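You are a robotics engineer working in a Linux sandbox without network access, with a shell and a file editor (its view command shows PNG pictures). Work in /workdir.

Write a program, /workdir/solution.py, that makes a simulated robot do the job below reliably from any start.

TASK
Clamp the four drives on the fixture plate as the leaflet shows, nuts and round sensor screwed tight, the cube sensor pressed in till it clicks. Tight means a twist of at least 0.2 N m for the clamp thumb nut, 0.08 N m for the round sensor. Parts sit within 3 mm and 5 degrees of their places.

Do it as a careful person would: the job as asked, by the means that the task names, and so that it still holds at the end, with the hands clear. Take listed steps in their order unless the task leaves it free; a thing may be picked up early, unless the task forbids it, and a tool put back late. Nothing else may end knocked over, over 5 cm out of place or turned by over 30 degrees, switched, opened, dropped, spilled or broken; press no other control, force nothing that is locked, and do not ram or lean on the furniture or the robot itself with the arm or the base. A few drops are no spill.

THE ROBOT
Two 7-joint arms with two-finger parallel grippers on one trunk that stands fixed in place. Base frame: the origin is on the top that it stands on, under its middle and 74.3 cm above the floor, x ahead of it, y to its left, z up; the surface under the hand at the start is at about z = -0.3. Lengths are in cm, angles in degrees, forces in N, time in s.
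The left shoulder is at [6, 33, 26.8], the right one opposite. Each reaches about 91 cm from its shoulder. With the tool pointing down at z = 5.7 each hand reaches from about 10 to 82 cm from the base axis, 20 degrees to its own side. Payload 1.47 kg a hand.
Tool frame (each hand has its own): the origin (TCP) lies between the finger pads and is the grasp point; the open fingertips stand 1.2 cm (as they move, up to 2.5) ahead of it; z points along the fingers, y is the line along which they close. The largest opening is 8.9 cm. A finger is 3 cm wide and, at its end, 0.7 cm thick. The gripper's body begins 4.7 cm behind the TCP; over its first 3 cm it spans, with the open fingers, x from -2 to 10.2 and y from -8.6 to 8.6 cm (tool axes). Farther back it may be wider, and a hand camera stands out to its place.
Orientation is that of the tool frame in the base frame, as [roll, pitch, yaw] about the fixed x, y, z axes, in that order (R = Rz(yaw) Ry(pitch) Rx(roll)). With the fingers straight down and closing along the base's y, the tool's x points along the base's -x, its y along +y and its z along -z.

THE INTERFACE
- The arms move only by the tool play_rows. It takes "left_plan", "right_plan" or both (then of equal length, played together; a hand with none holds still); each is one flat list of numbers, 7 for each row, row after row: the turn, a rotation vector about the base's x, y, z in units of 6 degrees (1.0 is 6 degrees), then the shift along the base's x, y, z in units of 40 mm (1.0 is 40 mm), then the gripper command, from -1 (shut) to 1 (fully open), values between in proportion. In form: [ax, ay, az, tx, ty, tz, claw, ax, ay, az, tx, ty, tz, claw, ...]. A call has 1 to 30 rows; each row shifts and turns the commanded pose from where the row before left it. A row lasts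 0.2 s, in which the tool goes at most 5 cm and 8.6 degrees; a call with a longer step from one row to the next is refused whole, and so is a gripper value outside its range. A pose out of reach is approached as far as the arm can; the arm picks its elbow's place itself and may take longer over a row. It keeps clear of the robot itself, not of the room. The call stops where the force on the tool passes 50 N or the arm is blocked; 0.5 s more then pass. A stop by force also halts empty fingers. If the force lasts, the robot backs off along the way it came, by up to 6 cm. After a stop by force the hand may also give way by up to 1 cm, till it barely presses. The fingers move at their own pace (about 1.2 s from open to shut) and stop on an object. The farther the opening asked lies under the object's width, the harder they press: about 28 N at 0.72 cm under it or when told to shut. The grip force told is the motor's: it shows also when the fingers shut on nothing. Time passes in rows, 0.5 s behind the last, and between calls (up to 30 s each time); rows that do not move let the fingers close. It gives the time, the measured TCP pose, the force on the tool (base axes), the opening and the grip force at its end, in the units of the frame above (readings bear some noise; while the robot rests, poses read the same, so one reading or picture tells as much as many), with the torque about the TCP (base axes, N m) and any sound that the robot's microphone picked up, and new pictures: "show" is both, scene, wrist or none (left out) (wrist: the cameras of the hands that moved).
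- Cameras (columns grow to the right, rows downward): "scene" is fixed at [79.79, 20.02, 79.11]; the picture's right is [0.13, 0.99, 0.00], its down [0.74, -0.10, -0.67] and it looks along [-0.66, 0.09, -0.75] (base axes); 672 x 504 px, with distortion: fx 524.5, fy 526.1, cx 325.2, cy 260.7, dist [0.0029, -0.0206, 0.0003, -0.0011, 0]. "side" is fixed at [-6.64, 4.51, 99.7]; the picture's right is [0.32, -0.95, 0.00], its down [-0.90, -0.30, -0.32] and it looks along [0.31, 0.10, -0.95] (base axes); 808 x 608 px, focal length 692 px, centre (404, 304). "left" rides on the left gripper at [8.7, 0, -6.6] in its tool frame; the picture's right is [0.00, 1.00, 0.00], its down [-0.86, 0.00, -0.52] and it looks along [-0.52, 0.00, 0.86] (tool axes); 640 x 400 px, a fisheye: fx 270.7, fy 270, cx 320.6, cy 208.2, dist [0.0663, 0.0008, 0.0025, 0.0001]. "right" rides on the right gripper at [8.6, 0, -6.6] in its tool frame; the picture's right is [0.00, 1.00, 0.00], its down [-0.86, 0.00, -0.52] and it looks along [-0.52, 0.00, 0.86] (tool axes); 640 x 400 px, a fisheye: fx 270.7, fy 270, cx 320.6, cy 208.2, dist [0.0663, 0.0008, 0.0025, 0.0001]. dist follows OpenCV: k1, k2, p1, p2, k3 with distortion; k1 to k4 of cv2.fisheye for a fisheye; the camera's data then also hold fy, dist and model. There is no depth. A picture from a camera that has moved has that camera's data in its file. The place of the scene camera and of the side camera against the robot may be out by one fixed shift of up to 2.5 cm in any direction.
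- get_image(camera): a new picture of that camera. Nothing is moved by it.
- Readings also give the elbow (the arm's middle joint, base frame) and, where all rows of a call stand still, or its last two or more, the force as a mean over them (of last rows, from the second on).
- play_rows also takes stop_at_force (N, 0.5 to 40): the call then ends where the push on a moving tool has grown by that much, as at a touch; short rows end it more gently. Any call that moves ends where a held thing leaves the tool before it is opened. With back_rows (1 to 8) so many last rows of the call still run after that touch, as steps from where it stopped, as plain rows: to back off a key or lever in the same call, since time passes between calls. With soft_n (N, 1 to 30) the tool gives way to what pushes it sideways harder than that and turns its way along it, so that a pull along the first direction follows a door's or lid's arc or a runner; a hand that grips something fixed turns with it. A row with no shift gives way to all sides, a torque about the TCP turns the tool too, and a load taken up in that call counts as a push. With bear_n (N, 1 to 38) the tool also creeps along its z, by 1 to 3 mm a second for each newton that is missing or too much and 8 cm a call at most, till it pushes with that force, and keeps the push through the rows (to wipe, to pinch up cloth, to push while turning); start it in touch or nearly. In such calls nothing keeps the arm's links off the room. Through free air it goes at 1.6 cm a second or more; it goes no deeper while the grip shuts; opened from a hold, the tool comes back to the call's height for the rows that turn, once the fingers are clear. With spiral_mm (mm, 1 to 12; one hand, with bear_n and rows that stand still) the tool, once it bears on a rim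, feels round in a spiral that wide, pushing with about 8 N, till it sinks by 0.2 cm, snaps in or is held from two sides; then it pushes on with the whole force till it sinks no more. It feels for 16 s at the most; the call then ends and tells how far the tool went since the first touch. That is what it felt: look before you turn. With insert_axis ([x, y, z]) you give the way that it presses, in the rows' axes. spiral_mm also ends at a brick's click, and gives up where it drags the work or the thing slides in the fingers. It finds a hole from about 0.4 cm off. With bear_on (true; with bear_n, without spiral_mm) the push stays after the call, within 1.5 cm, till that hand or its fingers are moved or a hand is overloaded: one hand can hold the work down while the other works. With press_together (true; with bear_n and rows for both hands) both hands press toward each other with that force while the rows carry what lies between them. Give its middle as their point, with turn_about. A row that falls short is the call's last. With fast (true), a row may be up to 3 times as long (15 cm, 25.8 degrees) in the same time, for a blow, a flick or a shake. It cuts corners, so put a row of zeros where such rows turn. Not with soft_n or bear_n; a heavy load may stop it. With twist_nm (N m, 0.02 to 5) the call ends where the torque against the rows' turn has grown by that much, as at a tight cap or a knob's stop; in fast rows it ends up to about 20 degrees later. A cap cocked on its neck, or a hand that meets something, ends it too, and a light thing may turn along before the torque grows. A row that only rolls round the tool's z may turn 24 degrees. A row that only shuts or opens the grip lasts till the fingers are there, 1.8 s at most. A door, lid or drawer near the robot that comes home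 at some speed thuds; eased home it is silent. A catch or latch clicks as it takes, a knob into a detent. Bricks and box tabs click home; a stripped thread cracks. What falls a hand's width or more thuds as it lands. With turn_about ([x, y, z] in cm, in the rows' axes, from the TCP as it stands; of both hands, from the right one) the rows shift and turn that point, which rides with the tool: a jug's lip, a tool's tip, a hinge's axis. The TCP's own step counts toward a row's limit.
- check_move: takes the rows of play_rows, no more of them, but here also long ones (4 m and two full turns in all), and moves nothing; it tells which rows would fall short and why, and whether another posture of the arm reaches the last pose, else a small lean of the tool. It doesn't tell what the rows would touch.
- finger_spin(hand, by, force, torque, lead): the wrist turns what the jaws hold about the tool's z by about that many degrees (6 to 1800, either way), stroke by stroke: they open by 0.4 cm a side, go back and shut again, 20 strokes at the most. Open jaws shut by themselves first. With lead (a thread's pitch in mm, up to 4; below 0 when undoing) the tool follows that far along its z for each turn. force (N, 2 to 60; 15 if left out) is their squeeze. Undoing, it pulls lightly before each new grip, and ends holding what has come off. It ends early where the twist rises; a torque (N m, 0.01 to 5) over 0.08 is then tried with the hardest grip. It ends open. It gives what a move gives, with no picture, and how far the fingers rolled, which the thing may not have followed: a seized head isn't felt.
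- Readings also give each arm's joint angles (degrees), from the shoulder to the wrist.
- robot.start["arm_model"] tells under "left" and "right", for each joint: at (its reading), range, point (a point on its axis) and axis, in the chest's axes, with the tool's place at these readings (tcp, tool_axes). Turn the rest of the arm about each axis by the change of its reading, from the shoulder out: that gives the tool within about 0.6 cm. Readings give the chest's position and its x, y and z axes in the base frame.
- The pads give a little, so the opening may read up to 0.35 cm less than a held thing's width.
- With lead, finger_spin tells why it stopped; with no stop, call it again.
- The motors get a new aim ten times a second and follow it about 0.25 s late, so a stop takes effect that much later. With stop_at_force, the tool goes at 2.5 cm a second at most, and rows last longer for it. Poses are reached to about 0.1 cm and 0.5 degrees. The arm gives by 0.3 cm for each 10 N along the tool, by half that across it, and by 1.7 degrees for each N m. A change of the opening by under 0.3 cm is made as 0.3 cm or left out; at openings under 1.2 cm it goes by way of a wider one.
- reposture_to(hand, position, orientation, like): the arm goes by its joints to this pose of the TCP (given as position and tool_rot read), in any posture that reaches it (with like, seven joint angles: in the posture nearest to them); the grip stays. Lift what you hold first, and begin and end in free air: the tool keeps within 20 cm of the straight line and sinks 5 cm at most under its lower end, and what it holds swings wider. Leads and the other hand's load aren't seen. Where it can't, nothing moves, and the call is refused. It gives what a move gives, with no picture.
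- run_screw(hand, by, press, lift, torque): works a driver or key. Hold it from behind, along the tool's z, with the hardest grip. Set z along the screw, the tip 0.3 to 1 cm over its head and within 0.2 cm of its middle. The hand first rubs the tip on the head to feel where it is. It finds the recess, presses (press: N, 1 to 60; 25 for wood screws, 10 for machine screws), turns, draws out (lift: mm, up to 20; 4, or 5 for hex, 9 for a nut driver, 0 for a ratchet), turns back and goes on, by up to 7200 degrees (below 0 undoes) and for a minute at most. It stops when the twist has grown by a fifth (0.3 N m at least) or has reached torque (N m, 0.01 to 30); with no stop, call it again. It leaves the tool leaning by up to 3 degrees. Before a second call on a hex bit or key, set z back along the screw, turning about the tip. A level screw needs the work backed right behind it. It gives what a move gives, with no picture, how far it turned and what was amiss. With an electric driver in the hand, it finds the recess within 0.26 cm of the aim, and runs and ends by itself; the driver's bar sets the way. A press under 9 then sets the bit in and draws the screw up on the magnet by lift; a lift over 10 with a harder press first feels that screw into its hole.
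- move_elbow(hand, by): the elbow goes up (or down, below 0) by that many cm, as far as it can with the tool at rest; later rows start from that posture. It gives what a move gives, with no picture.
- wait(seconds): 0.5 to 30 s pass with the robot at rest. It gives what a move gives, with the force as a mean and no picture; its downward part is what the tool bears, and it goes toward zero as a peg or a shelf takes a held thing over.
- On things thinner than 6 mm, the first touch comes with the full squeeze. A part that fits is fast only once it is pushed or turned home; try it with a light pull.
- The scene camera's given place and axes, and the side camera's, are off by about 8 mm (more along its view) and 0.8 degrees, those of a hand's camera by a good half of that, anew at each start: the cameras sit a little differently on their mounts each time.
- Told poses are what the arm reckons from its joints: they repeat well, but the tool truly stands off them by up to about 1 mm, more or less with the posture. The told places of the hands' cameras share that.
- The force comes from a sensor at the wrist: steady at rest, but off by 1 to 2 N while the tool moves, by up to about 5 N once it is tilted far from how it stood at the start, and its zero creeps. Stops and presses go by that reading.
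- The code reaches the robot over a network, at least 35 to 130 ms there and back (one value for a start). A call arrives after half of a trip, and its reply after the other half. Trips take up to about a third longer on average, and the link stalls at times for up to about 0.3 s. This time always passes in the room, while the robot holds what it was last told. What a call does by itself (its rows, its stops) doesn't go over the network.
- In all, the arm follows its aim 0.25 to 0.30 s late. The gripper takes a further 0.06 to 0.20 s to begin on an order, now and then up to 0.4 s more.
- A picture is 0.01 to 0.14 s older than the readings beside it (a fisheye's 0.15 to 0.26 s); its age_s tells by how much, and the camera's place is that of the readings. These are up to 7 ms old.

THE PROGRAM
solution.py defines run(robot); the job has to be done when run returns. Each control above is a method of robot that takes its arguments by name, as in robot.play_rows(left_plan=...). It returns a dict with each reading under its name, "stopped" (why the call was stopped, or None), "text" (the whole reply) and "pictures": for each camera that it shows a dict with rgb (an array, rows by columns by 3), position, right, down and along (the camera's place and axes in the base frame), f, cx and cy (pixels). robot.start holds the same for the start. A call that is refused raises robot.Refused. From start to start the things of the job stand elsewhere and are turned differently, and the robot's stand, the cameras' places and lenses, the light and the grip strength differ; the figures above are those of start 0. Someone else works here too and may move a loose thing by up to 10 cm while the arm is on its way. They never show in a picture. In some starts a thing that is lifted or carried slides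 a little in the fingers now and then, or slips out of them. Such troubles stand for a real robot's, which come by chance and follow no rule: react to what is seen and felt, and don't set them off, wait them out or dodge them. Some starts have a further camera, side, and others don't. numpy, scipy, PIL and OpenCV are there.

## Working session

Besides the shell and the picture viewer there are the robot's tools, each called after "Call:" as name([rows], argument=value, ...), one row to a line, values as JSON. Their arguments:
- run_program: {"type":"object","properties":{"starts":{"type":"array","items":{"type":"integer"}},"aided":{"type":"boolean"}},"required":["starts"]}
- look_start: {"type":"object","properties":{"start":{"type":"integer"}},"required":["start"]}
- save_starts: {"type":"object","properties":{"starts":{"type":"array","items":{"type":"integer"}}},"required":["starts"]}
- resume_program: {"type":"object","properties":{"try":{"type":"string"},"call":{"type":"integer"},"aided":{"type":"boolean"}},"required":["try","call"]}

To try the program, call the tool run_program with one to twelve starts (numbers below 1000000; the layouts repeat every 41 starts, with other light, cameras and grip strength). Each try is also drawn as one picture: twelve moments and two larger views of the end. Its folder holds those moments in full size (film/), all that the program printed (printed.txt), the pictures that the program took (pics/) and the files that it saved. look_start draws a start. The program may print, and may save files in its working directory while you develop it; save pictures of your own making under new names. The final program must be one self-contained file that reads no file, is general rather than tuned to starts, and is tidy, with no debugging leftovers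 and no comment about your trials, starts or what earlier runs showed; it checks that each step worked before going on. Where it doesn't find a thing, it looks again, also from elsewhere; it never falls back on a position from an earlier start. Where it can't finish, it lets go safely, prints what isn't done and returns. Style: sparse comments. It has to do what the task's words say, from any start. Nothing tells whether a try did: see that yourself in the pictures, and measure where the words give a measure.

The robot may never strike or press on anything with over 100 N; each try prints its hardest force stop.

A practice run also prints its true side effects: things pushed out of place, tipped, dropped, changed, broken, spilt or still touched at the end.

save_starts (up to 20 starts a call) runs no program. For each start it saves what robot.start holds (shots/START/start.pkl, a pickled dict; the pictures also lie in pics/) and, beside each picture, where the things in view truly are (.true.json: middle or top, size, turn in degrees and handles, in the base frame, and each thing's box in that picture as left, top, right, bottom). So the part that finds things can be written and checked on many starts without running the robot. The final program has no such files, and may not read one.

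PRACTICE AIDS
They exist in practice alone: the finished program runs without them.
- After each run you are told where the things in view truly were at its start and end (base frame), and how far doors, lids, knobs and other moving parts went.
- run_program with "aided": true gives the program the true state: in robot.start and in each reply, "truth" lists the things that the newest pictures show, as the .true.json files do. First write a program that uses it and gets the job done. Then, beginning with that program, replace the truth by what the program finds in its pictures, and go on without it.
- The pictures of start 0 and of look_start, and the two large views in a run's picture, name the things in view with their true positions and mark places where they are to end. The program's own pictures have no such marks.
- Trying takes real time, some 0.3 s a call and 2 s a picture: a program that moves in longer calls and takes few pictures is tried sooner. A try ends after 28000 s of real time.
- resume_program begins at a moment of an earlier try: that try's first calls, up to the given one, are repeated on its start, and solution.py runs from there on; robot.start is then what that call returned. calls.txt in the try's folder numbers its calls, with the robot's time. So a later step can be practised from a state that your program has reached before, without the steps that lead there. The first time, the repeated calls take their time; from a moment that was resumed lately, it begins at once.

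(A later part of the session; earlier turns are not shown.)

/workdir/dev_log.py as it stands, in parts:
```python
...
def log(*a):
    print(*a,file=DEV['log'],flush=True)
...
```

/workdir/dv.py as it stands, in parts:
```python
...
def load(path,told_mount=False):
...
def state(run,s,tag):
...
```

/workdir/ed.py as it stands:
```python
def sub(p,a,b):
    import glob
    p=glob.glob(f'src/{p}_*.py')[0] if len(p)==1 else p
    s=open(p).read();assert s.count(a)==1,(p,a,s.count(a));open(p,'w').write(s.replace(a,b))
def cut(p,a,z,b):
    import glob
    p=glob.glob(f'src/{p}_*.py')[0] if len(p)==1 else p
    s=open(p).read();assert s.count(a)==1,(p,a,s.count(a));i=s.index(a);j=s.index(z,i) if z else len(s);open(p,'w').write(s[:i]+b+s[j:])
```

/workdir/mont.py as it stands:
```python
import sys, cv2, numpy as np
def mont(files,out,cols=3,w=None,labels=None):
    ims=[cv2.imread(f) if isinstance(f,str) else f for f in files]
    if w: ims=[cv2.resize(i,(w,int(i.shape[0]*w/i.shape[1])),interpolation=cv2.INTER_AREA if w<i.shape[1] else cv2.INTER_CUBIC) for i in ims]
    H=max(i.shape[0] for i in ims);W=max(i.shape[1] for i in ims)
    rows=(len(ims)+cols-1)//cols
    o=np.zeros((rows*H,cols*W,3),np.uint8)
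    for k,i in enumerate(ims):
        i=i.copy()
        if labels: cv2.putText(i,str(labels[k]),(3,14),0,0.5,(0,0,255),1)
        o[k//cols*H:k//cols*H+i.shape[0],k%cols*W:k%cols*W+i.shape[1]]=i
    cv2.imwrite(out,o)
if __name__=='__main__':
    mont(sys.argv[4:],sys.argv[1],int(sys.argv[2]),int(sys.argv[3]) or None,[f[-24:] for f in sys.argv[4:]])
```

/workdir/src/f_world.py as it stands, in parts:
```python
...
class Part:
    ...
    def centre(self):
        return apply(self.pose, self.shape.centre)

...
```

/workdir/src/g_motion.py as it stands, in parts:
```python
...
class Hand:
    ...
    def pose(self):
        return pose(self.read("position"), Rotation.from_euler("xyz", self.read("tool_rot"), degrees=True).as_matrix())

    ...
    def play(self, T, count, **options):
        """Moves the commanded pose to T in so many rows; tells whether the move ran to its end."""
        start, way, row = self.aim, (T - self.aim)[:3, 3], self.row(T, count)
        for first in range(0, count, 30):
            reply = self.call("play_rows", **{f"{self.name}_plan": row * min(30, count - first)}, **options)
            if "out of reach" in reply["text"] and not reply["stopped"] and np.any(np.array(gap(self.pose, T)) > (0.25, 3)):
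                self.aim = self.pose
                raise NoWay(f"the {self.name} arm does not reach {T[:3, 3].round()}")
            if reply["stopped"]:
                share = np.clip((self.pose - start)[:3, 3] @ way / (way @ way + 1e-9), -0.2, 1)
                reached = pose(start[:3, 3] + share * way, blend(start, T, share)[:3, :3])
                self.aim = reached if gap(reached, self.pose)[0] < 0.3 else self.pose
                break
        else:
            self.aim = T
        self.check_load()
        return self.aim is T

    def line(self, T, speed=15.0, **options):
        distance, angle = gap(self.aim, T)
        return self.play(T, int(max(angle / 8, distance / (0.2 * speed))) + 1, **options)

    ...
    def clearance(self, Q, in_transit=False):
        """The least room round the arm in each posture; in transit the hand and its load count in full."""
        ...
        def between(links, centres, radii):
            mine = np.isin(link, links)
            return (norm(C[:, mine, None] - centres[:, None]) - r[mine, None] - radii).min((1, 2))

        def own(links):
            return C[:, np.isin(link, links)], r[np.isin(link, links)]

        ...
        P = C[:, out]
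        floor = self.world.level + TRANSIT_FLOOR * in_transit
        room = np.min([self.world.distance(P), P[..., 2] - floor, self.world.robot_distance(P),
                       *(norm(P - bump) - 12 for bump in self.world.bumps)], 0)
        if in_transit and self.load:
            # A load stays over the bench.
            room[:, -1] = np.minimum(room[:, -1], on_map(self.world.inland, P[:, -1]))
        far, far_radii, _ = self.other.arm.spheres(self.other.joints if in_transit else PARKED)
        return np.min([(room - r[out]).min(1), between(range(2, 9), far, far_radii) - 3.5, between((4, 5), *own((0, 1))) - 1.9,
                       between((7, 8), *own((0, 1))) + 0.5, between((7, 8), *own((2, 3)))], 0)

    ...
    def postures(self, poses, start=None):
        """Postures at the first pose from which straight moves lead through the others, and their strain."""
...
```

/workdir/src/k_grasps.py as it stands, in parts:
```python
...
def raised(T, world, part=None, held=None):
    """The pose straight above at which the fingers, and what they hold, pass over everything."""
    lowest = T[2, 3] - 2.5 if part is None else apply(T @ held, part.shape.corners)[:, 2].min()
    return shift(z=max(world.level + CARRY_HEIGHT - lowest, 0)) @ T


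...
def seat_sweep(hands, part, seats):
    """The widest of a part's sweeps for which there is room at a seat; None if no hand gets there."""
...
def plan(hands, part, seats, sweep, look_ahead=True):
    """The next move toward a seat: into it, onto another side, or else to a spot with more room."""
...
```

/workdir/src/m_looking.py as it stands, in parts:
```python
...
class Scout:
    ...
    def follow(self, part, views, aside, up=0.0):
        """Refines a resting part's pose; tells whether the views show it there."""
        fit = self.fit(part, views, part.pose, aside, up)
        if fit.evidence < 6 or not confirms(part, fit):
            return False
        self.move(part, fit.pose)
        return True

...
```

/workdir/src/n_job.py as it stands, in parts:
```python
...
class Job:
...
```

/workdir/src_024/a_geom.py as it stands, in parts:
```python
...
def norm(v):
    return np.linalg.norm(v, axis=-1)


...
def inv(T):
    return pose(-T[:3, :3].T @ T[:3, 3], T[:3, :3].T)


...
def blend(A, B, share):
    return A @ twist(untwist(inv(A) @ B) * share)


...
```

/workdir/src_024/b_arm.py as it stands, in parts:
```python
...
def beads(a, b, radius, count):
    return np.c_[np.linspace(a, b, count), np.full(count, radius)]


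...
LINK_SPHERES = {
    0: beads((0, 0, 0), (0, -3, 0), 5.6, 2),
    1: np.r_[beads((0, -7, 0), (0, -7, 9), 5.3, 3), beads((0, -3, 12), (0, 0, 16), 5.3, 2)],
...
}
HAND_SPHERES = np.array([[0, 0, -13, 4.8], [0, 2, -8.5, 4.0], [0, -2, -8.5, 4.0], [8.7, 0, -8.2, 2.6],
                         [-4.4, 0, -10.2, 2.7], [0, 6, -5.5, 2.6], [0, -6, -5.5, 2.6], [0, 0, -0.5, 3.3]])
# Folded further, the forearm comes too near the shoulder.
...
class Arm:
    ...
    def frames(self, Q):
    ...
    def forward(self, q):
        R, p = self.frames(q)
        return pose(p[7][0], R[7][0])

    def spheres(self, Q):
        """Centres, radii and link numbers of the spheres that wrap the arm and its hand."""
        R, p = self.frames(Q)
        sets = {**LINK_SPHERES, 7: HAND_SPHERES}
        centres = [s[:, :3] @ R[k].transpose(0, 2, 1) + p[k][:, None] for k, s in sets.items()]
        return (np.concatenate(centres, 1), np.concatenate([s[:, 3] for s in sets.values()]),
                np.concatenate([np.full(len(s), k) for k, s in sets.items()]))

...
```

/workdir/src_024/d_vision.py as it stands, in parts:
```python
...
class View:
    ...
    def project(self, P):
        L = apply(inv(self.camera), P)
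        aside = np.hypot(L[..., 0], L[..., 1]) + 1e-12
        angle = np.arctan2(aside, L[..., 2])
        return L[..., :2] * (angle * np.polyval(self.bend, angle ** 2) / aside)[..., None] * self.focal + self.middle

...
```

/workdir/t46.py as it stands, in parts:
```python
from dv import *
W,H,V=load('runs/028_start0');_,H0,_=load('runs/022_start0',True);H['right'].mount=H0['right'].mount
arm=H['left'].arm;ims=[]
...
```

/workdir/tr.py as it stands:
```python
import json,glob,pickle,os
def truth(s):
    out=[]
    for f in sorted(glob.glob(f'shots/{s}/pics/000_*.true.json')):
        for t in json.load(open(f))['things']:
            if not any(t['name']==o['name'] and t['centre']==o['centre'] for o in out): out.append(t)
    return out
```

View /tmp/a.png

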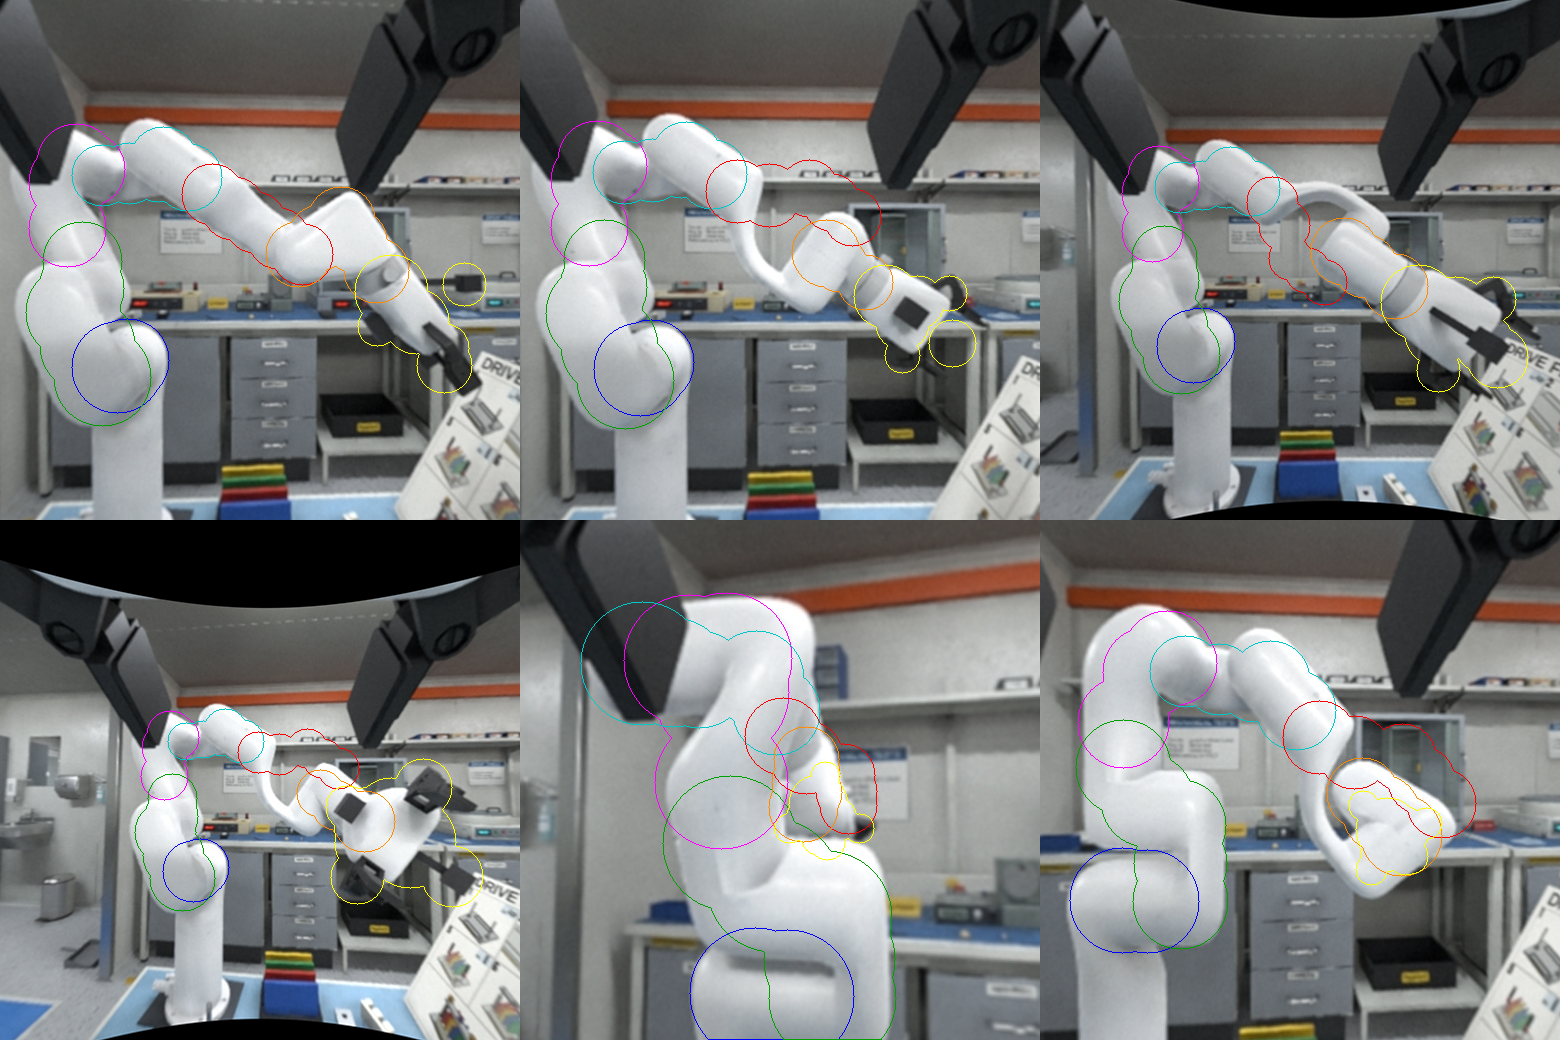

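```bash
cd /workdir && export OMP_NUM_THREADS=1 && cat > t47.py <<'E'
from dv import *
W,H,V=load('runs/028_start0');_,H0,_=load('runs/022_start0',True);H['right'].mount=H0['right'].mount
arm=H['left'].arm;ims=[]
for i,k,ax,off,(u0,z0) in ((1,4,1,0,(0,-5)),(2,4,1,0,(0,-5)),(0,5,0,0,(-4,4)),(5,1,1,0,(0,10)),(4,2,1,2,(0,-6)),(5,2,0,-2,(6,-4))):
    v=V[i];R,p=arm.frames(v.d['q']['left']);S=510;c=15
    u,z=np.meshgrid(u0+(np.arange(S)-S/2)/c,z0-(np.arange(S)-S/2)/c);L=np.dstack([u,u*0+off,z] if ax==0 else [u*0+off,u,z])
    im=cv2.remap(v.rgb[...,::-1].copy(),np.float32(v.project(L@R[k][0].T+p[k][0])),None,cv2.INTER_CUBIC)
    for g in range(-30,31,5):
        a=int((g-u0)*c+S/2);b=int(S/2-(g-z0)*c);cv2.line(im,(a,0),(a,S),(0,0,255),1);cv2.line(im,(0,b),(S,b),(0,0,255),1)
        cv2.putText(im,str(g),(a+2,12),0,.45,(0,255,255),1);cv2.putText(im,str(g),(2,b-2),0,.45,(0,255,255),1)
    cv2.putText(im,f'link {k} '+'xy'[ax]+'-z',(380,500),0,.6,(0,255,0),2);ims.append(im)
cv2.imwrite('/tmp/a.png',np.vstack([np.hstack(ims[i:i+3]) for i in range(0,len(ims),3)]))
E
python3 t47.py
```

```text
(no output)
```

View /tmp/a.png

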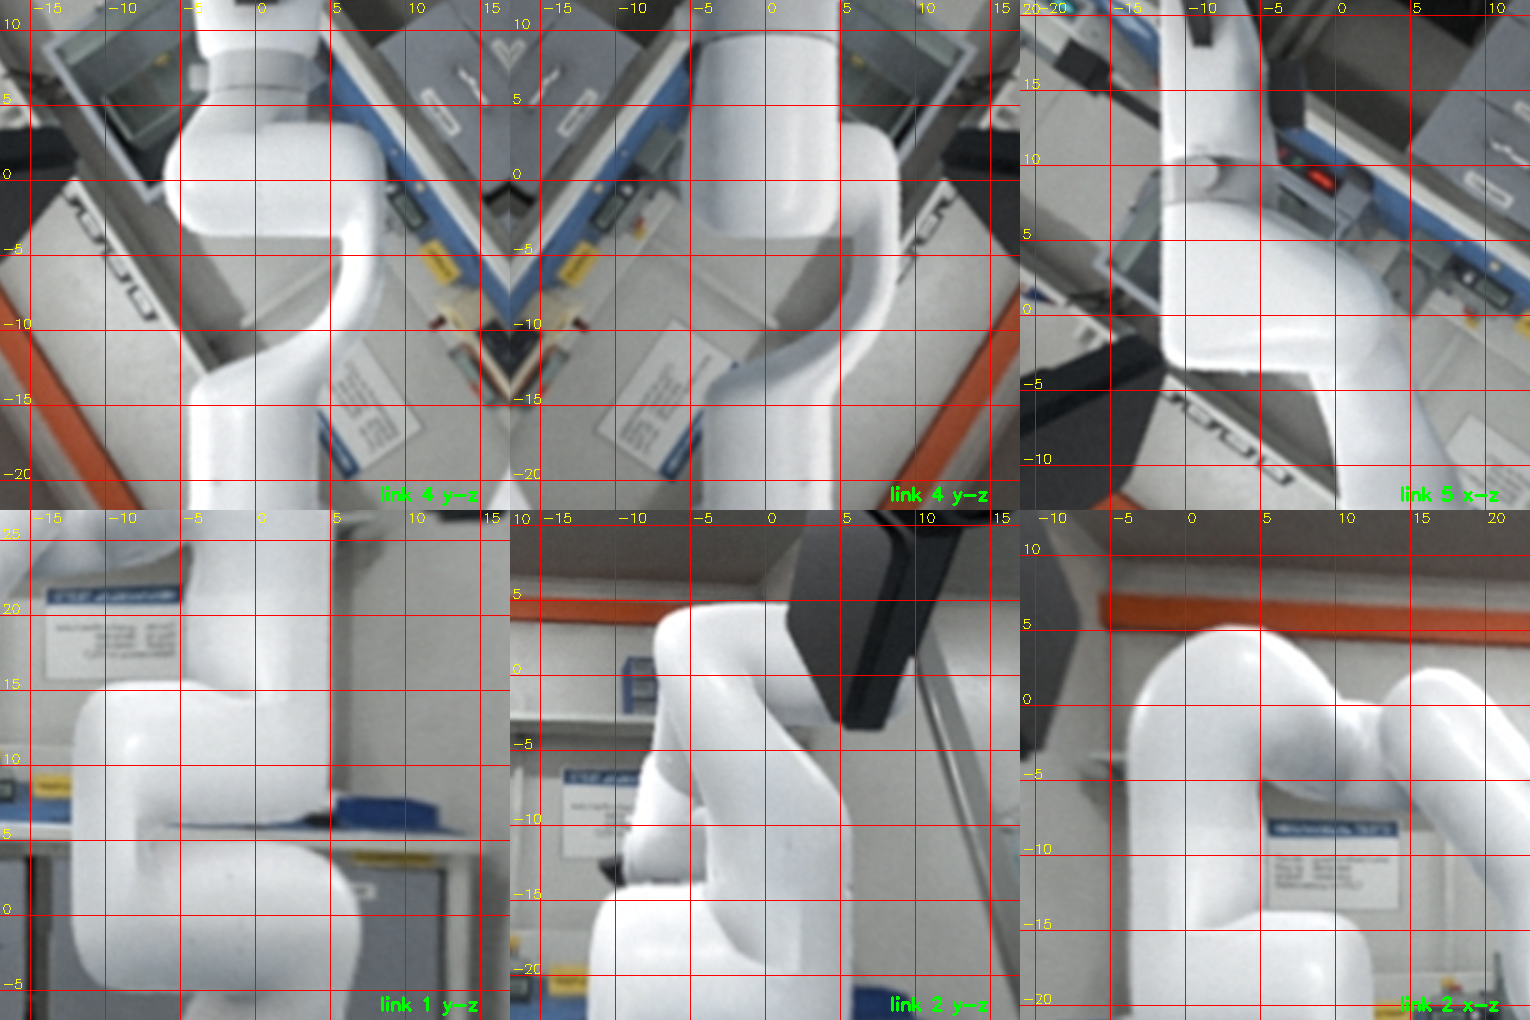

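```bash
cd /workdir && export OMP_NUM_THREADS=1 && cat > /tmp/e.py <<'E'
import sys;sys.path.insert(0,'.')
from ed import *
cut('b','    0: beads(','}\nHAND_SPHERES','''    0: beads((0, 2, 0), (0, -3, 0), 5.5, 2),
    1: np.r_[beads((0, -7.3, 0), (0, -7.3, 10.7), 5.4, 3), beads((0, 0, 10.7), (0, 0, 16), 5.1, 2)],
    2: np.r_[beads((0, 0, -8), (2, -2.8, -1), 4.9, 2), beads((5.25, -3, 0), (5.25, 3, 0), 4.8, 2)],
    3: np.r_[beads((0, 6.5, 0), (-6, 5.5, 8), 4.6, 3), beads((-7.75, 0, 9), (-7.75, 0, 15), 4.7, 2)],
    4: np.r_[beads((0, 0, -15), (0, 5, -6), 4.3, 3), beads((0, 5, 0), (0, 1.5, 0), 4.3, 2)],
    5: np.r_[beads((0, -2, 0), (-7.6, 0, -0.3), 4.5, 3), beads((-7.6, 0, 3), (-7.6, 0, 8), 4.4, 2)],
''')
E
python3 /tmp/e.py; python3 t46.py 0,1,2,3,4,5 0 1 2 3 4 5; cat > t48.py <<'E'
from dv import *
import re
arm=Job(Rb).hands[0].arm
def m(q):
    C,r,l=arm.spheres(q);C=C[0];R,p=arm.frames(q)
    def b(A,B):
        a,c=np.isin(l,A),np.isin(l,B);return (norm(C[a,None]-C[c])-r[a,None]-r[c]).min()
    seg=np.linspace(p[0][0]-20*Z,p[0][0],10);up=np.linspace(p[0][0],p[0][0]+R[1][0]@(16*Z),10);w=np.linspace(p[5][0],p[6][0],8)
    return np.array([b((4,),(0,1)),b((5,),(0,1)),b((7,),(0,1)),b((7,),(2,3)),norm(p[5][0]-p[0][0]),norm(w[:,None]-seg).min(),norm(w[:,None]-up).min()])
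good=[]
for f in sorted(glob.glob('runs/02[0-5]_start*/log.txt')+glob.glob('runs/01[5-9]_start*/log.txt')):
    last=None
    for line in open(f):
        g=re.search(r' ([lr]) repost.* q(\[[-\d,]+\])',line)
        if g: last=(g[1],eval(g[2]));good.append(m(last[1]))
        g=re.search(r' ([lr]) play_r.* p(\[.*?\]) r(\[.*?\]) F',line)
        if g and last and last[0]==g[1] and ('{stop_at_force: 5' in line or 'reach' in line):
            T=pose(np.add(eval(g[2]),(0,66*(g[1]=='r'),0)),Rotation.from_euler('xyz',eval(g[3]),degrees=True).as_matrix());A=arm.forward(last[1]);q=last[1]
            for s in (.33,.66,1): q,_=arm.follow(q,blend(A,T,s))
            if 'out of reach' in line: print(f[5:-8],q.round(),m(q).round(1),line[line.index('out of reach'):][:70].strip())
            else: good.append(m(q))
good=np.array(good);print(len(good));print(np.sort(good,0)[[0,1,2,4,8,16,32,64]].round(1))
E
python3 t48.py | tail -32; grep -c CHECK runs/02[45]_start*/log.txt | grep -v ":0"
```

```text
016_start6 [[106. -32. -53. 174. 132. -39. 122.]] [ 1.9  1.   4.  17.5 17.1 12.9 14.4] out of reach, approached as far as the arm can: row 6 (row 6: the arm
022_start6 [[-160.   61. -117.  177.   62.   62.  120.]] [-1.   5.2  9.1 22.6 15.2 15.2 15.2] out of reach, approached as far as the arm can: row 6 (row 6: the arm
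022_start6 [[ 156.   94. -109.  175.   71.   96.   61.]] [-0.8  6.2  8.4 19.  16.2 16.2 16.2] out of reach, approached as far as the arm can: row 20 (row 20: the ar
022_start6 [[ 155.   96. -112.  175.   68.   97.   90.]] [-0.2  6.6  8.1 18.8 16.7 16.6 16.6] out of reach, approached as far as the arm can: row 18 (row 18: the ar
022_start6 [[ 157.   91. -114.  175.   66.   93. -118.]] [-0.1  6.5  8.1 19.4 16.6 16.5 16.5] out of reach, approached as far as the arm can: row 18 (row 18: the ar
022_start6 [[ 156.   91. -114.  175.   66.   93.  -88.]] [-0.1  6.6  8.1 19.4 16.7 16.6 16.6] out of reach, approached as far as the arm can: row 18 (row 18: the ar
022_start6 [[ 157.   92. -114.  175.   67.   94.  -57.]] [-0.2  6.5  7.3 19.3 16.5 16.4 16.4] out of reach, approached as far as the arm can: row 18 (row 18: the ar
022_start6 [[ 155.   95. -112.  175.   68.   97.  121.]] [-0.2  6.6  5.6 18.8 16.7 16.6 16.6] out of reach, approached as far as the arm can: row 18 (row 18: the ar
022_start6 [[ 156.   94. -113.  175.   67.   96.   31.]] [-0.1  6.6  8.  18.9 16.7 16.5 16.5] out of reach, approached as far as the arm can: row 18 (row 18: the ar
6621
[[-8.1 -8.2 -6.3 -7.6  5.6  1.3  2.8]
 [-7.8 -8.2 -5.4 -7.5  5.6  2.4  5.4]
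 [-7.7 -5.1 -4.7 -7.4  6.2  2.6  5.6]
 [-7.4 -4.7 -4.5 -7.2  6.4  3.7  6.4]
 [-6.8 -4.5 -3.3 -6.7  8.   5.8  7.5]
 [-3.4 -1.4 -0.5 -5.5 12.9 10.5 10.6]
 [ 0.8  1.6  0.5 -1.9 17.5 13.4 14. ]
 [ 3.3  3.2  1.2  5.4 18.9 14.5 14.9]]
```

View /tmp/a.png

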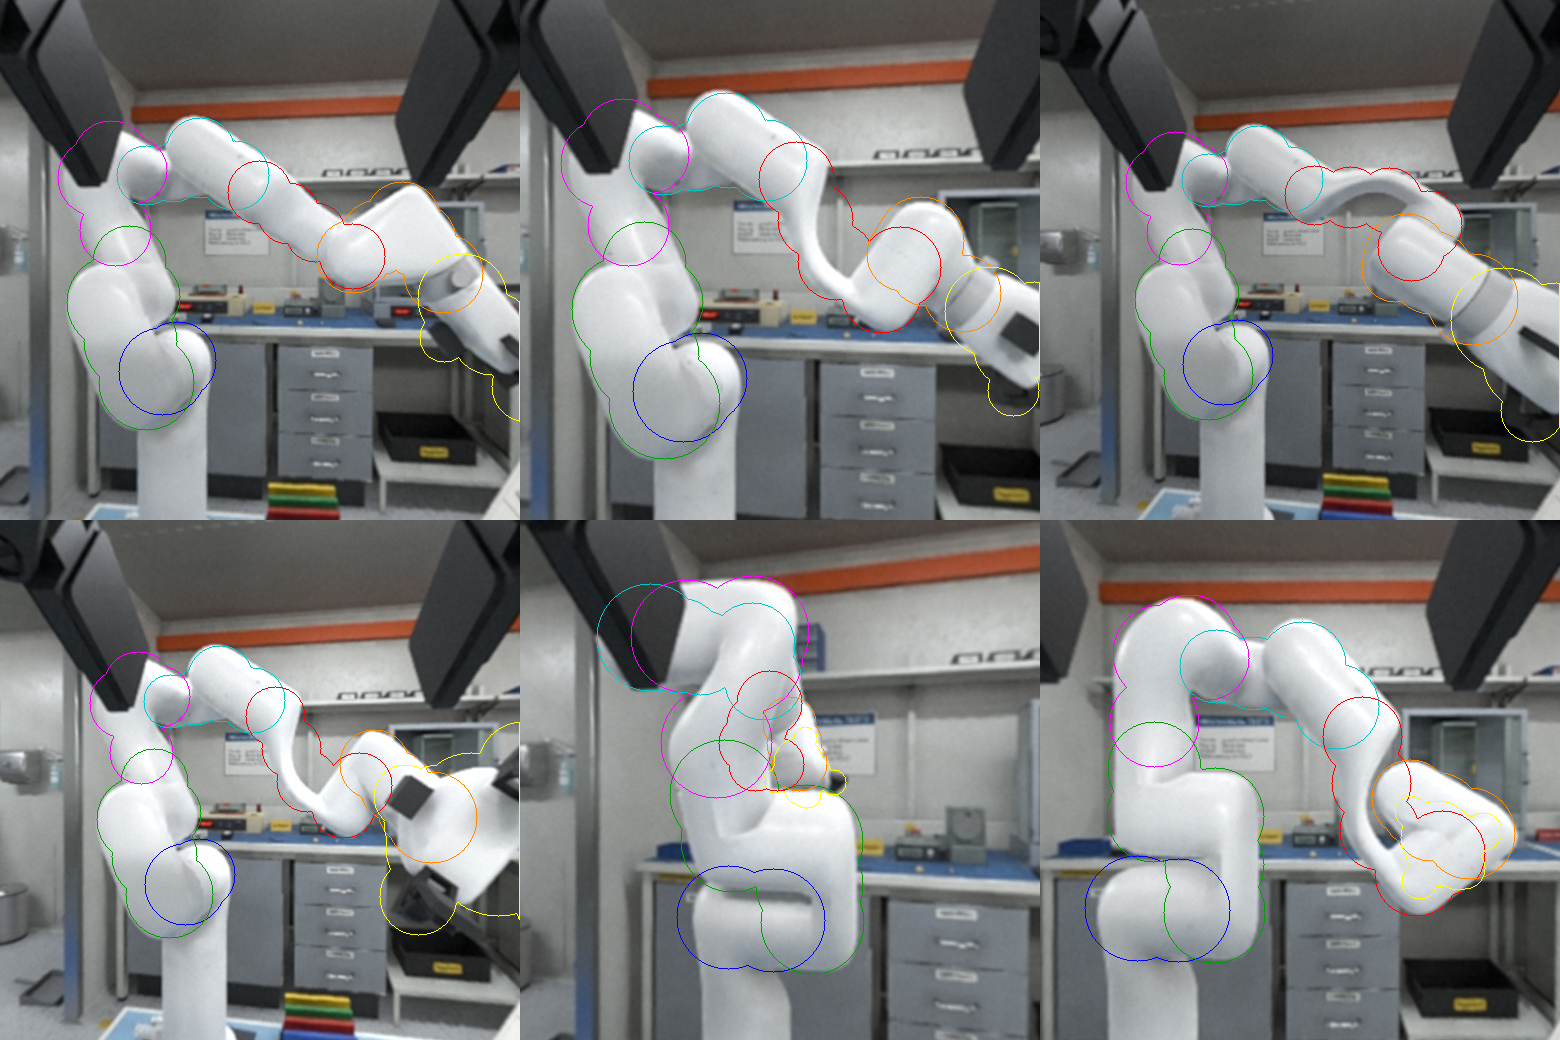

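```bash
cd /workdir && export OMP_NUM_THREADS=1 && python3 - <<'E'
from ed import *
sub('g','between((4, 5), *own((0, 1))) - 1.9','between((4, 5), *own((0, 1))) - 0.6')
E
grep -l "cannot leave\|finds no way" runs/02[45]_start*/log.txt; for f in $(grep -l "cannot leave\|finds no way" runs/02[45]_start*/log.txt); do echo $f; grep -m1 -B9 "cannot leave\|finds no way" $f | sed 's/ F\[.*T\[[^]]*\]//' | cut -c1-190; done; cat t37.py
```

```text
runs/024_start14/log.txt
runs/024_start15/log.txt
runs/024_start3/log.txt
runs/024_start6/log.txt
runs/024_start14/log.txt
   #103 205.7 l play_r9 {stop_at_force: 5.0} p[22.7,5.96,3.52] r[-180.0,-0.2,-82.3] w2.76/0.1  
   #104 206.9 l play_r1  p[22.69,5.97,3.47] r[179.9,0.0,-82.5] w1.59/27.4  
   #105 208.8 l play_r6 {stop_at_force: 38} p[22.76,5.92,5.99] r[179.9,0.0,-82.4] w1.59/27.5  
   #106 211.0 l play_r8  p[22.68,5.89,17.64] r[179.8,0.0,-82.5] w1.59/28.0  
   REFUSED reposture_to it found no way there; nothing moved [117.  -1. -70. 138. -87. -19.  48.] [ 28.  -13.   21.4]
   #107 213.1 l repost  p[34.06,-6.32,20.27] r[-160.2,-26.9,-82.1] w1.59/27.8 q[91,-13,-38,145,-45,18,14] d4 
   REFUSED reposture_to it found no way there; nothing moved [117.  -1. -70. 138. -87. -19.  48.] [ 28.  -13.   21.4]
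   #108 214.4 l repost  p[32.93,-11.29,21.52] r[-157.7,-38.3,-90.7] w1.59/27.9 q[99,-6,-49,142,-62,-1,28] d5 
   #109 215.8 l repost  p[27.94,-12.93,21.41] r[-161.3,-44.1,-100.4] w1.59/28.2 q[98,-1,-51,138,-86,-20,47] d19 
TROUBLE the left arm finds no way to [16. 23. 18.]
runs/024_start15/log.txt
   #360 660.4 r play_r1  p[20.32,6.95,8.56] r[179.9,0.0,-66.0] w3.0/0.1  
   #361 662.8 r play_r9 {stop_at_force: 8} p[20.32,6.95,12.55] r[179.9,0.0,-66.0] w3.0/0.0  
  fit v59 first sleeve 1 0.1 e0.40 p0.75 s0.30 n64 moved [-0.02 -0.02  0.02] off[-0.01 -0.01  0.05] yaw-6.2 tilt0.1/0
   #364 665.2 r play_r3  p[20.28,6.94,16.04] r[179.9,0.0,-66.1] w3.0/0.0  
DONE first sleeve [0.03 0.02 0.  ]
STEP second sleeve call 364 t 665.2
PLAN second sleeve sweep 0 ('left', 'cost 2.8', 'open 3.00', 'seat', array([14.47, 20.08,  1.38])) 1s
   #365 668.8 l play_r1  p[14.42,80.87,41.31] r[173.1,-1.3,-20.1] w3.0/0.2  
   #366 671.5 r repost  p[50.56,-24.91,27.95] r[175.5,0.5,-114.7] w3.0/0.0 q[6,-2,3,110,3,76,123] d15 
TROUBLE the right arm cannot leave the work
runs/024_start3/log.txt
   #541 1223.3 l play_r5 {stop_at_force: 4} p[43.25,11.87,2.76] r[-179.9,33.9,90.2] w1.61/28.0  stopped in row 4 (left hand): the force on the tool changed by as much as was asked; the comma
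  offered [0.05 0.07 0.16]
   #542 1224.5 l play_r1  p[43.23,11.77,2.76] r[-179.9,33.9,90.2] w2.79/0.0  
   #543 1226.9 l play_r9 {stop_at_force: 8} p[43.18,11.81,6.68] r[-179.9,33.9,90.3] w2.79/0.0  
  fit v101 cube sensor 1 0.1 e0.69 p0.89 s0.62 n49 moved [0.06 0.13 0.27] off[0.06 0.13 0.17] yaw0.4 tilt0.5/0
   #546 1229.9 l play_r6  p[43.17,11.81,16.11] r[180.0,33.8,90.2] w2.79/0.0  
PLAN cube sensor sweep 0 ('right', 'cost 0.0', 'open 2.80', 'seat', array([29.7, 17.2,  9.9])) 0s
   #547 1231.3 r play_r1  p[14.43,-80.83,41.39] r[178.7,7.0,-90.9] w2.85/0.1  
   #548 1233.6 l repost  p[51.89,49.95,29.3] r[177.2,24.3,109.3] w2.79/0.0 q[-18,2,-14,106,26,76,71] d19 
TROUBLE the left arm cannot leave the work
runs/024_start6/log.txt
   #103 182.3 r play_r1  p[13.22,15.63,2.68] r[-179.7,-56.4,-0.1] w3.04/0.0  
   #104 184.8 r play_r9 {stop_at_force: 8} p[13.22,15.54,6.62] r[-179.7,-56.3,-0.1] w3.04/0.0  
  fit v24 round sensor 1 0.1 e0.38 p0.39 s0.15 n47 moved [-0.01  0.01  0.08] off[-0.11  0.01  0.08] yaw-65.7 tilt0.8/0
   #107 188.2 r play_r7  p[13.26,15.56,16.32] r[-179.6,-56.3,-0.1] w3.04/0.1  
PLAN round sensor sweep 45 ('left', 'cost 0.0', 'open 2.80', 'seat', array([15.66, 50.95,  2.25])) 1s
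   #108 191.3 l play_r1  p[14.47,80.84,41.41] r[173.0,-1.3,-20.2] w2.75/0.1  
   #109 194.1 r repost  p[40.23,-9.41,21.49] r[152.0,-52.3,-29.6] w3.04/0.1 q[43,13,18,115,-47,94,120] d1 
   #110 195.3 r repost  p[44.93,-13.78,34.15] r[-171.4,-37.5,-83.8] w3.04/0.0 q[34,0,11,104,-34,94,129] d7 
   #111 197.9 r repost  p[47.94,-45.6,39.78] r[-179.0,-19.0,-125.7] w3.04/0.1 q[8,-1,-14,90,-17,99,118] d27 
TROUBLE the right arm cannot leave the work
# kinematic dry run: tour + all moves with routes
from dv import *
N=dict(legs=0,deg=0)
def setq(h,q):
    T=h.arm.forward(q);R=h.readings
    R[h.name+'_joint angles']=q;R[h.name+'_position']=T[:3,3];R[h.name+'_tool_rot']=Rotation.from_matrix(T[:3,:3]).as_euler('xyz',degrees=True)
def call(self,c,**a):
    if c=='reposture_to': N['legs']+=1;N['deg']+=np.abs(self.joints-a['like']).max();setq(self,np.array(a['like']))
    return dict(text='',stopped=None)
Hand.call=call;Scout.open_look=staticmethod(lambda h:1)
out=[];_i=Trouble.__init__
Trouble.__init__=lambda self,*a:out.append('!!'+a[0][4:30])
for s in map(int,sys.argv[1:]):
    rb=Rb();rb.start=pickle.load(open(f'shots/{s}/start.pkl','rb'));J=Job(rb);out.clear();N.update(legs=0,deg=0);t0=time.time()
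    out.append('tour %d/%d'%(len(J.scout.tour()),N['legs']))
    W=true_world(tr.truth(s));H=J.hands;J.scout.world=W
    for h in H: h.world=W;h.readings[h.name+'_gripper_width']=3
    P={p.name:p for p in W.parts};n={}
    for st in leaflet_steps(P['plate1']):
        k=st.part.kind;n[k]=n.get(k,0)+1;name=k+str(n[k])
        if name not in P: continue
        for h in H: h.shunned=[]
        p=P[name];p.lay(p.pose);base=P['plate1'].pose@(shift(z=9.1) if k=='cube' else np.eye(4));S=[base@a for a in st.seats];o=name[:2]+':'
        for i in range(5):
            sw=seat_sweep(H,p,S);b=sw is not None and plan(H,p,S,sw)
            if not b: o+='NONE';p.lay(S[0]);break
            h,g,goal=b;o+=h.name[0];H.sort(key=lambda x:x is not h);here=p.pose
            try:
                T=p.pose@g.tool;h.travel([raised(T,W,p,inv(g.tool)),T]);h.load,h.held,h.load_width,p.pose=p,inv(g.tool),0,None
                T=goal@g.tool;h.travel([raised(T,W,p,inv(g.tool)),T]+swings(T,1.3*sw*any(goal is T for T in S))[::6])
            except NoWay: goal=here
            h.load=None;p.lay(goal)
            if any(goal is T for T in S): break
        if len(o)>4+(k in('round','cube')): out.append(o)
    for h in H:
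        with contextlib.suppress(NoWay): h.park()
    print(s,' '.join(out),'legs %d deg %d'%(N['legs'],N['deg']),round(time.time()-t0),flush=True)
```

```bash
cd /workdir && export OMP_NUM_THREADS=1 && (timeout 570 python3 t37.py $(seq 0 20) > /tmp/o1 2>&1 &  timeout 570 python3 t37.py $(seq 21 40) > /tmp/o2 2>&1; wait); cat /tmp/o1 /tmp/o2
```

```text
0 tour 11/16 legs 65 deg 4774 46
1 tour 11/16 cu:llr legs 78 deg 4869 27
2 tour 11/16 cu:lll legs 69 deg 5726 22
3 tour 11/16 cu:lll legs 75 deg 5101 21
4 tour 11/16 cu:rrr legs 56 deg 3556 12
5 tour 11/16 nu:NONE cu:NONE legs 50 deg 3457 14
6 tour 11/16 cu:NONE legs 61 deg 4159 15
7 tour 11/16 ro:lll legs 59 deg 4239 20
8 tour 11/16 ro:lrl nu:rr cu:lll legs 106 deg 5992 29
9 tour 11/16 ba:lr legs 79 deg 5123 20
10 tour 11/16 ro:lrr nu:ll legs 71 deg 4763 19
11 tour 11/16 ro:lrr legs 69 deg 4945 22
12 tour 11/16 ro:rrr legs 68 deg 4732 34
13 tour 11/16 cu:llr legs 80 deg 4829 21
14 tour 11/16 ro:NONE nu:ll cu:rrl legs 80 deg 5149 44
15 tour 11/16 cu:lll legs 68 deg 5156 25
16 tour 11/16 nu:ll nu:NONE cu:rlr legs 65 deg 4778 19
17 tour 11/16 ro:lrr co:lr nu:ll legs 94 deg 5681 29
18 tour 11/16 legs 52 deg 4550 16
19 tour 11/16 ro:rrr !!left arm finds no way to [ !!left arm finds no way to [ !!left arm finds no way to [ !!left arm finds no way to [ !!left arm finds no way to [ nu:lllll legs 94 deg 5166 58
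20 tour 11/16 nu:ll nu:ll legs 74 deg 4877 25
21 tour 11/17 ro:lrl legs 102 deg 7114 35
22 tour 11/16 ro:llr nu:NONE legs 84 deg 5410 31
23 tour 11/16 nu:rl cu:lll legs 77 deg 5442 31
24 tour 11/16 ro:lll cu:llr legs 90 deg 5341 27
25 tour 11/16 ro:lll legs 57 deg 4703 16
26 tour 11/16 cu:llr legs 79 deg 5016 21
27 tour 11/16 ro:lrr nu:ll legs 92 deg 6699 25
28 tour 11/16 ro:rrl legs 78 deg 6170 29
29 tour 11/16 nu:ll legs 73 deg 5499 19
30 tour 11/16 ro:rrr ba:rr nu:rl legs 85 deg 5851 40
31 tour 11/16 legs 60 deg 3930 13
32 tour 11/16 ro:lrr ba:lr cu:lll legs 84 deg 6003 51
33 tour 11/16 ro:llr legs 71 deg 5623 25
34 tour 11/16 ro:rll nu:rr cu:llr legs 93 deg 4768 28
35 tour 11/16 cu:lll legs 78 deg 6462 27
36 tour 11/16 cu:lll legs 85 deg 5487 30
37 tour 11/16 legs 75 deg 5319 19
38 tour 11/16 ba:rl legs 70 deg 4718 30
39 tour 11/16 ro:lll ba:ll nu:lr legs 78 deg 5372 31
```

```bash
cd /workdir && export OMP_NUM_THREADS=1 && cat > t49.py <<'E'
from dv import *
for run,s,tag in (('024',19,'first thumb nut'),('024',19,'second thumb nut'),('025',22,'first thumb nut'),('025',22,'second thumb nut'),('025',5,'second thumb nut'),('025',5,'first thumb nut'),('025',5,'cube sensor'),('024',6,'cube sensor'),('024',16,'first thumb nut'),('024',16,'second thumb nut')):
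    J,W,st=state(run,s,tag);p=st.part;S=[st.base.pose@a for a in st.seats];sw=seat_sweep(J.hands,p,S);b=plan(J.hands,p,S,sw)
    print(s,tag,p.centre.round(1),S[0][:3,3].round(1),b and (b[0].name,b[2][:3,3].round(1)),end=' ')
    if b:
        h,g,_=b;T=p.pose@g.tool;Q,c=h.postures([raised(T,W,p,inv(g.tool)),T]);print(len(Q),c.min().round(1),Q[c.argmin()].round(),h.clearance(Q[[c.argmin()]],True).round(1),end='')
    print()
E
python3 t49.py; sed "s/a\[0\]\[4:30\]/a[0]/; s/except NoWay: goal=here/except NoWay: goal=here;print(h.load,h.joints.round(),h.clearance(h.joints,True),h.pose[:3,3],h.other.joints.round())/" t37.py > /tmp/t37b.py; cp /tmp/t37b.py t37b.py; python3 t37b.py 19
```

```text
19 first thumb nut [27.7 -0.4  0.7] [25.5 26.3  9.4] ('left', array([25.5, 26.3,  9.4])) 25 0.0 [  58.   -8.   -1.  138.   -0.   50. -114.] [-6.]
19 second thumb nut [10.6 21.   0.1] [27.2 12.1  9.4] ('left', array([39.6, 28.8, -0.9])) 3 8.2 [142. -87. -51. 160. -37. 114.  48.] [1.8]
<f_world.Part object at 0x7f02ebe55240> [-136.   36. -165.  159. -169.  -56.  120.] [1.92] [10.6   21.    16.018] [-80.  12.   0.  70.   0. 105. -60.]
<f_world.Part object at 0x7f02ebe55240> [-136.   36. -165.  159. -169.  -56.  120.] [1.92] [10.6   21.    16.018] [-80.  12.   0.  70.   0. 105. -60.]
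<f_world.Part object at 0x7f02ebe55240> [-136.   36. -165.  159. -169.  -56.  120.] [1.92] [10.6   21.    16.018] [-80.  12.   0.  70.   0. 105. -60.]
<f_world.Part object at 0x7f02ebe55240> [-136.   36. -165.  159. -169.  -56.  120.] [1.92] [10.6   21.    16.018] [-80.  12.   0.  70.   0. 105. -60.]
<f_world.Part object at 0x7f02ebe55240> [-136.   36. -165.  159. -169.  -56.  120.] [1.92] [10.6   21.    16.018] [-80.  12.   0.  70.   0. 105. -60.]
19 tour 11/16 ro:rrr !!the left arm finds no way to [25. 26. 16.] !!the left arm finds no way to [25. 26. 16.] !!the left arm finds no way to [25. 26. 16.] !!the left arm finds no way to [25. 26. 16.] !!the left arm finds no way to [25. 26. 16.] nu:lllll legs 94 deg 5166 56Traceback (most recent call last):
  File "/workdir/t49.py", line 3, in <module>
    J,W,st=state(run,s,tag);p=st.part;S=[st.base.pose@a for a in st.seats];sw=seat_sweep(J.hands,p,S);b=plan(J.hands,p,S,sw)
                                                                                                        ~~~~^^^^^^^^^^^^^^^^
  File "/workdir/src/k_grasps.py", line 200, in plan
    return next(filter(None, (choose(hands, part, *move, look_ahead and sequel) for move in moves())), None)
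  File "/workdir/src/k_grasps.py", line 200, in <genexpr>
    return next(filter(None, (choose(hands, part, *move, look_ahead and sequel) for move in moves())), None)
                              ~~~~~~^^^^^^^^^^^^^^^^^^^^^^^^^^^^^^^^^^^^^^^^^^^
  File "/workdir/src/k_grasps.py", line 143, in choose
    cost += once(measure, user, grasp, where @ grasp.tool, roll)
            ~~~~^^^^^^^^^^^^^^^^^^^^^^^^^^^^^^^^^^^^^^^^^^^^^^^^
  File "/workdir/src/k_grasps.py", line 135, in once
    known[key] = measure(hand, part, grasp, T, roll)
                 ~~~~~~~^^^^^^^^^^^^^^^^^^^^^^^^^^^^
  File "/workdir/src/k_grasps.py", line 106, in arm_strain
    return hand.postures([raised(T, hand.world, part, inv(grasp.tool)), T] + swings(T, 1.3 * sweep)[::6])[1].min(initial=np.inf)
                                                                                       ~~~~^~~~~~~
TypeError: unsupported operand type(s) for *: 'float' and 'NoneType'
```

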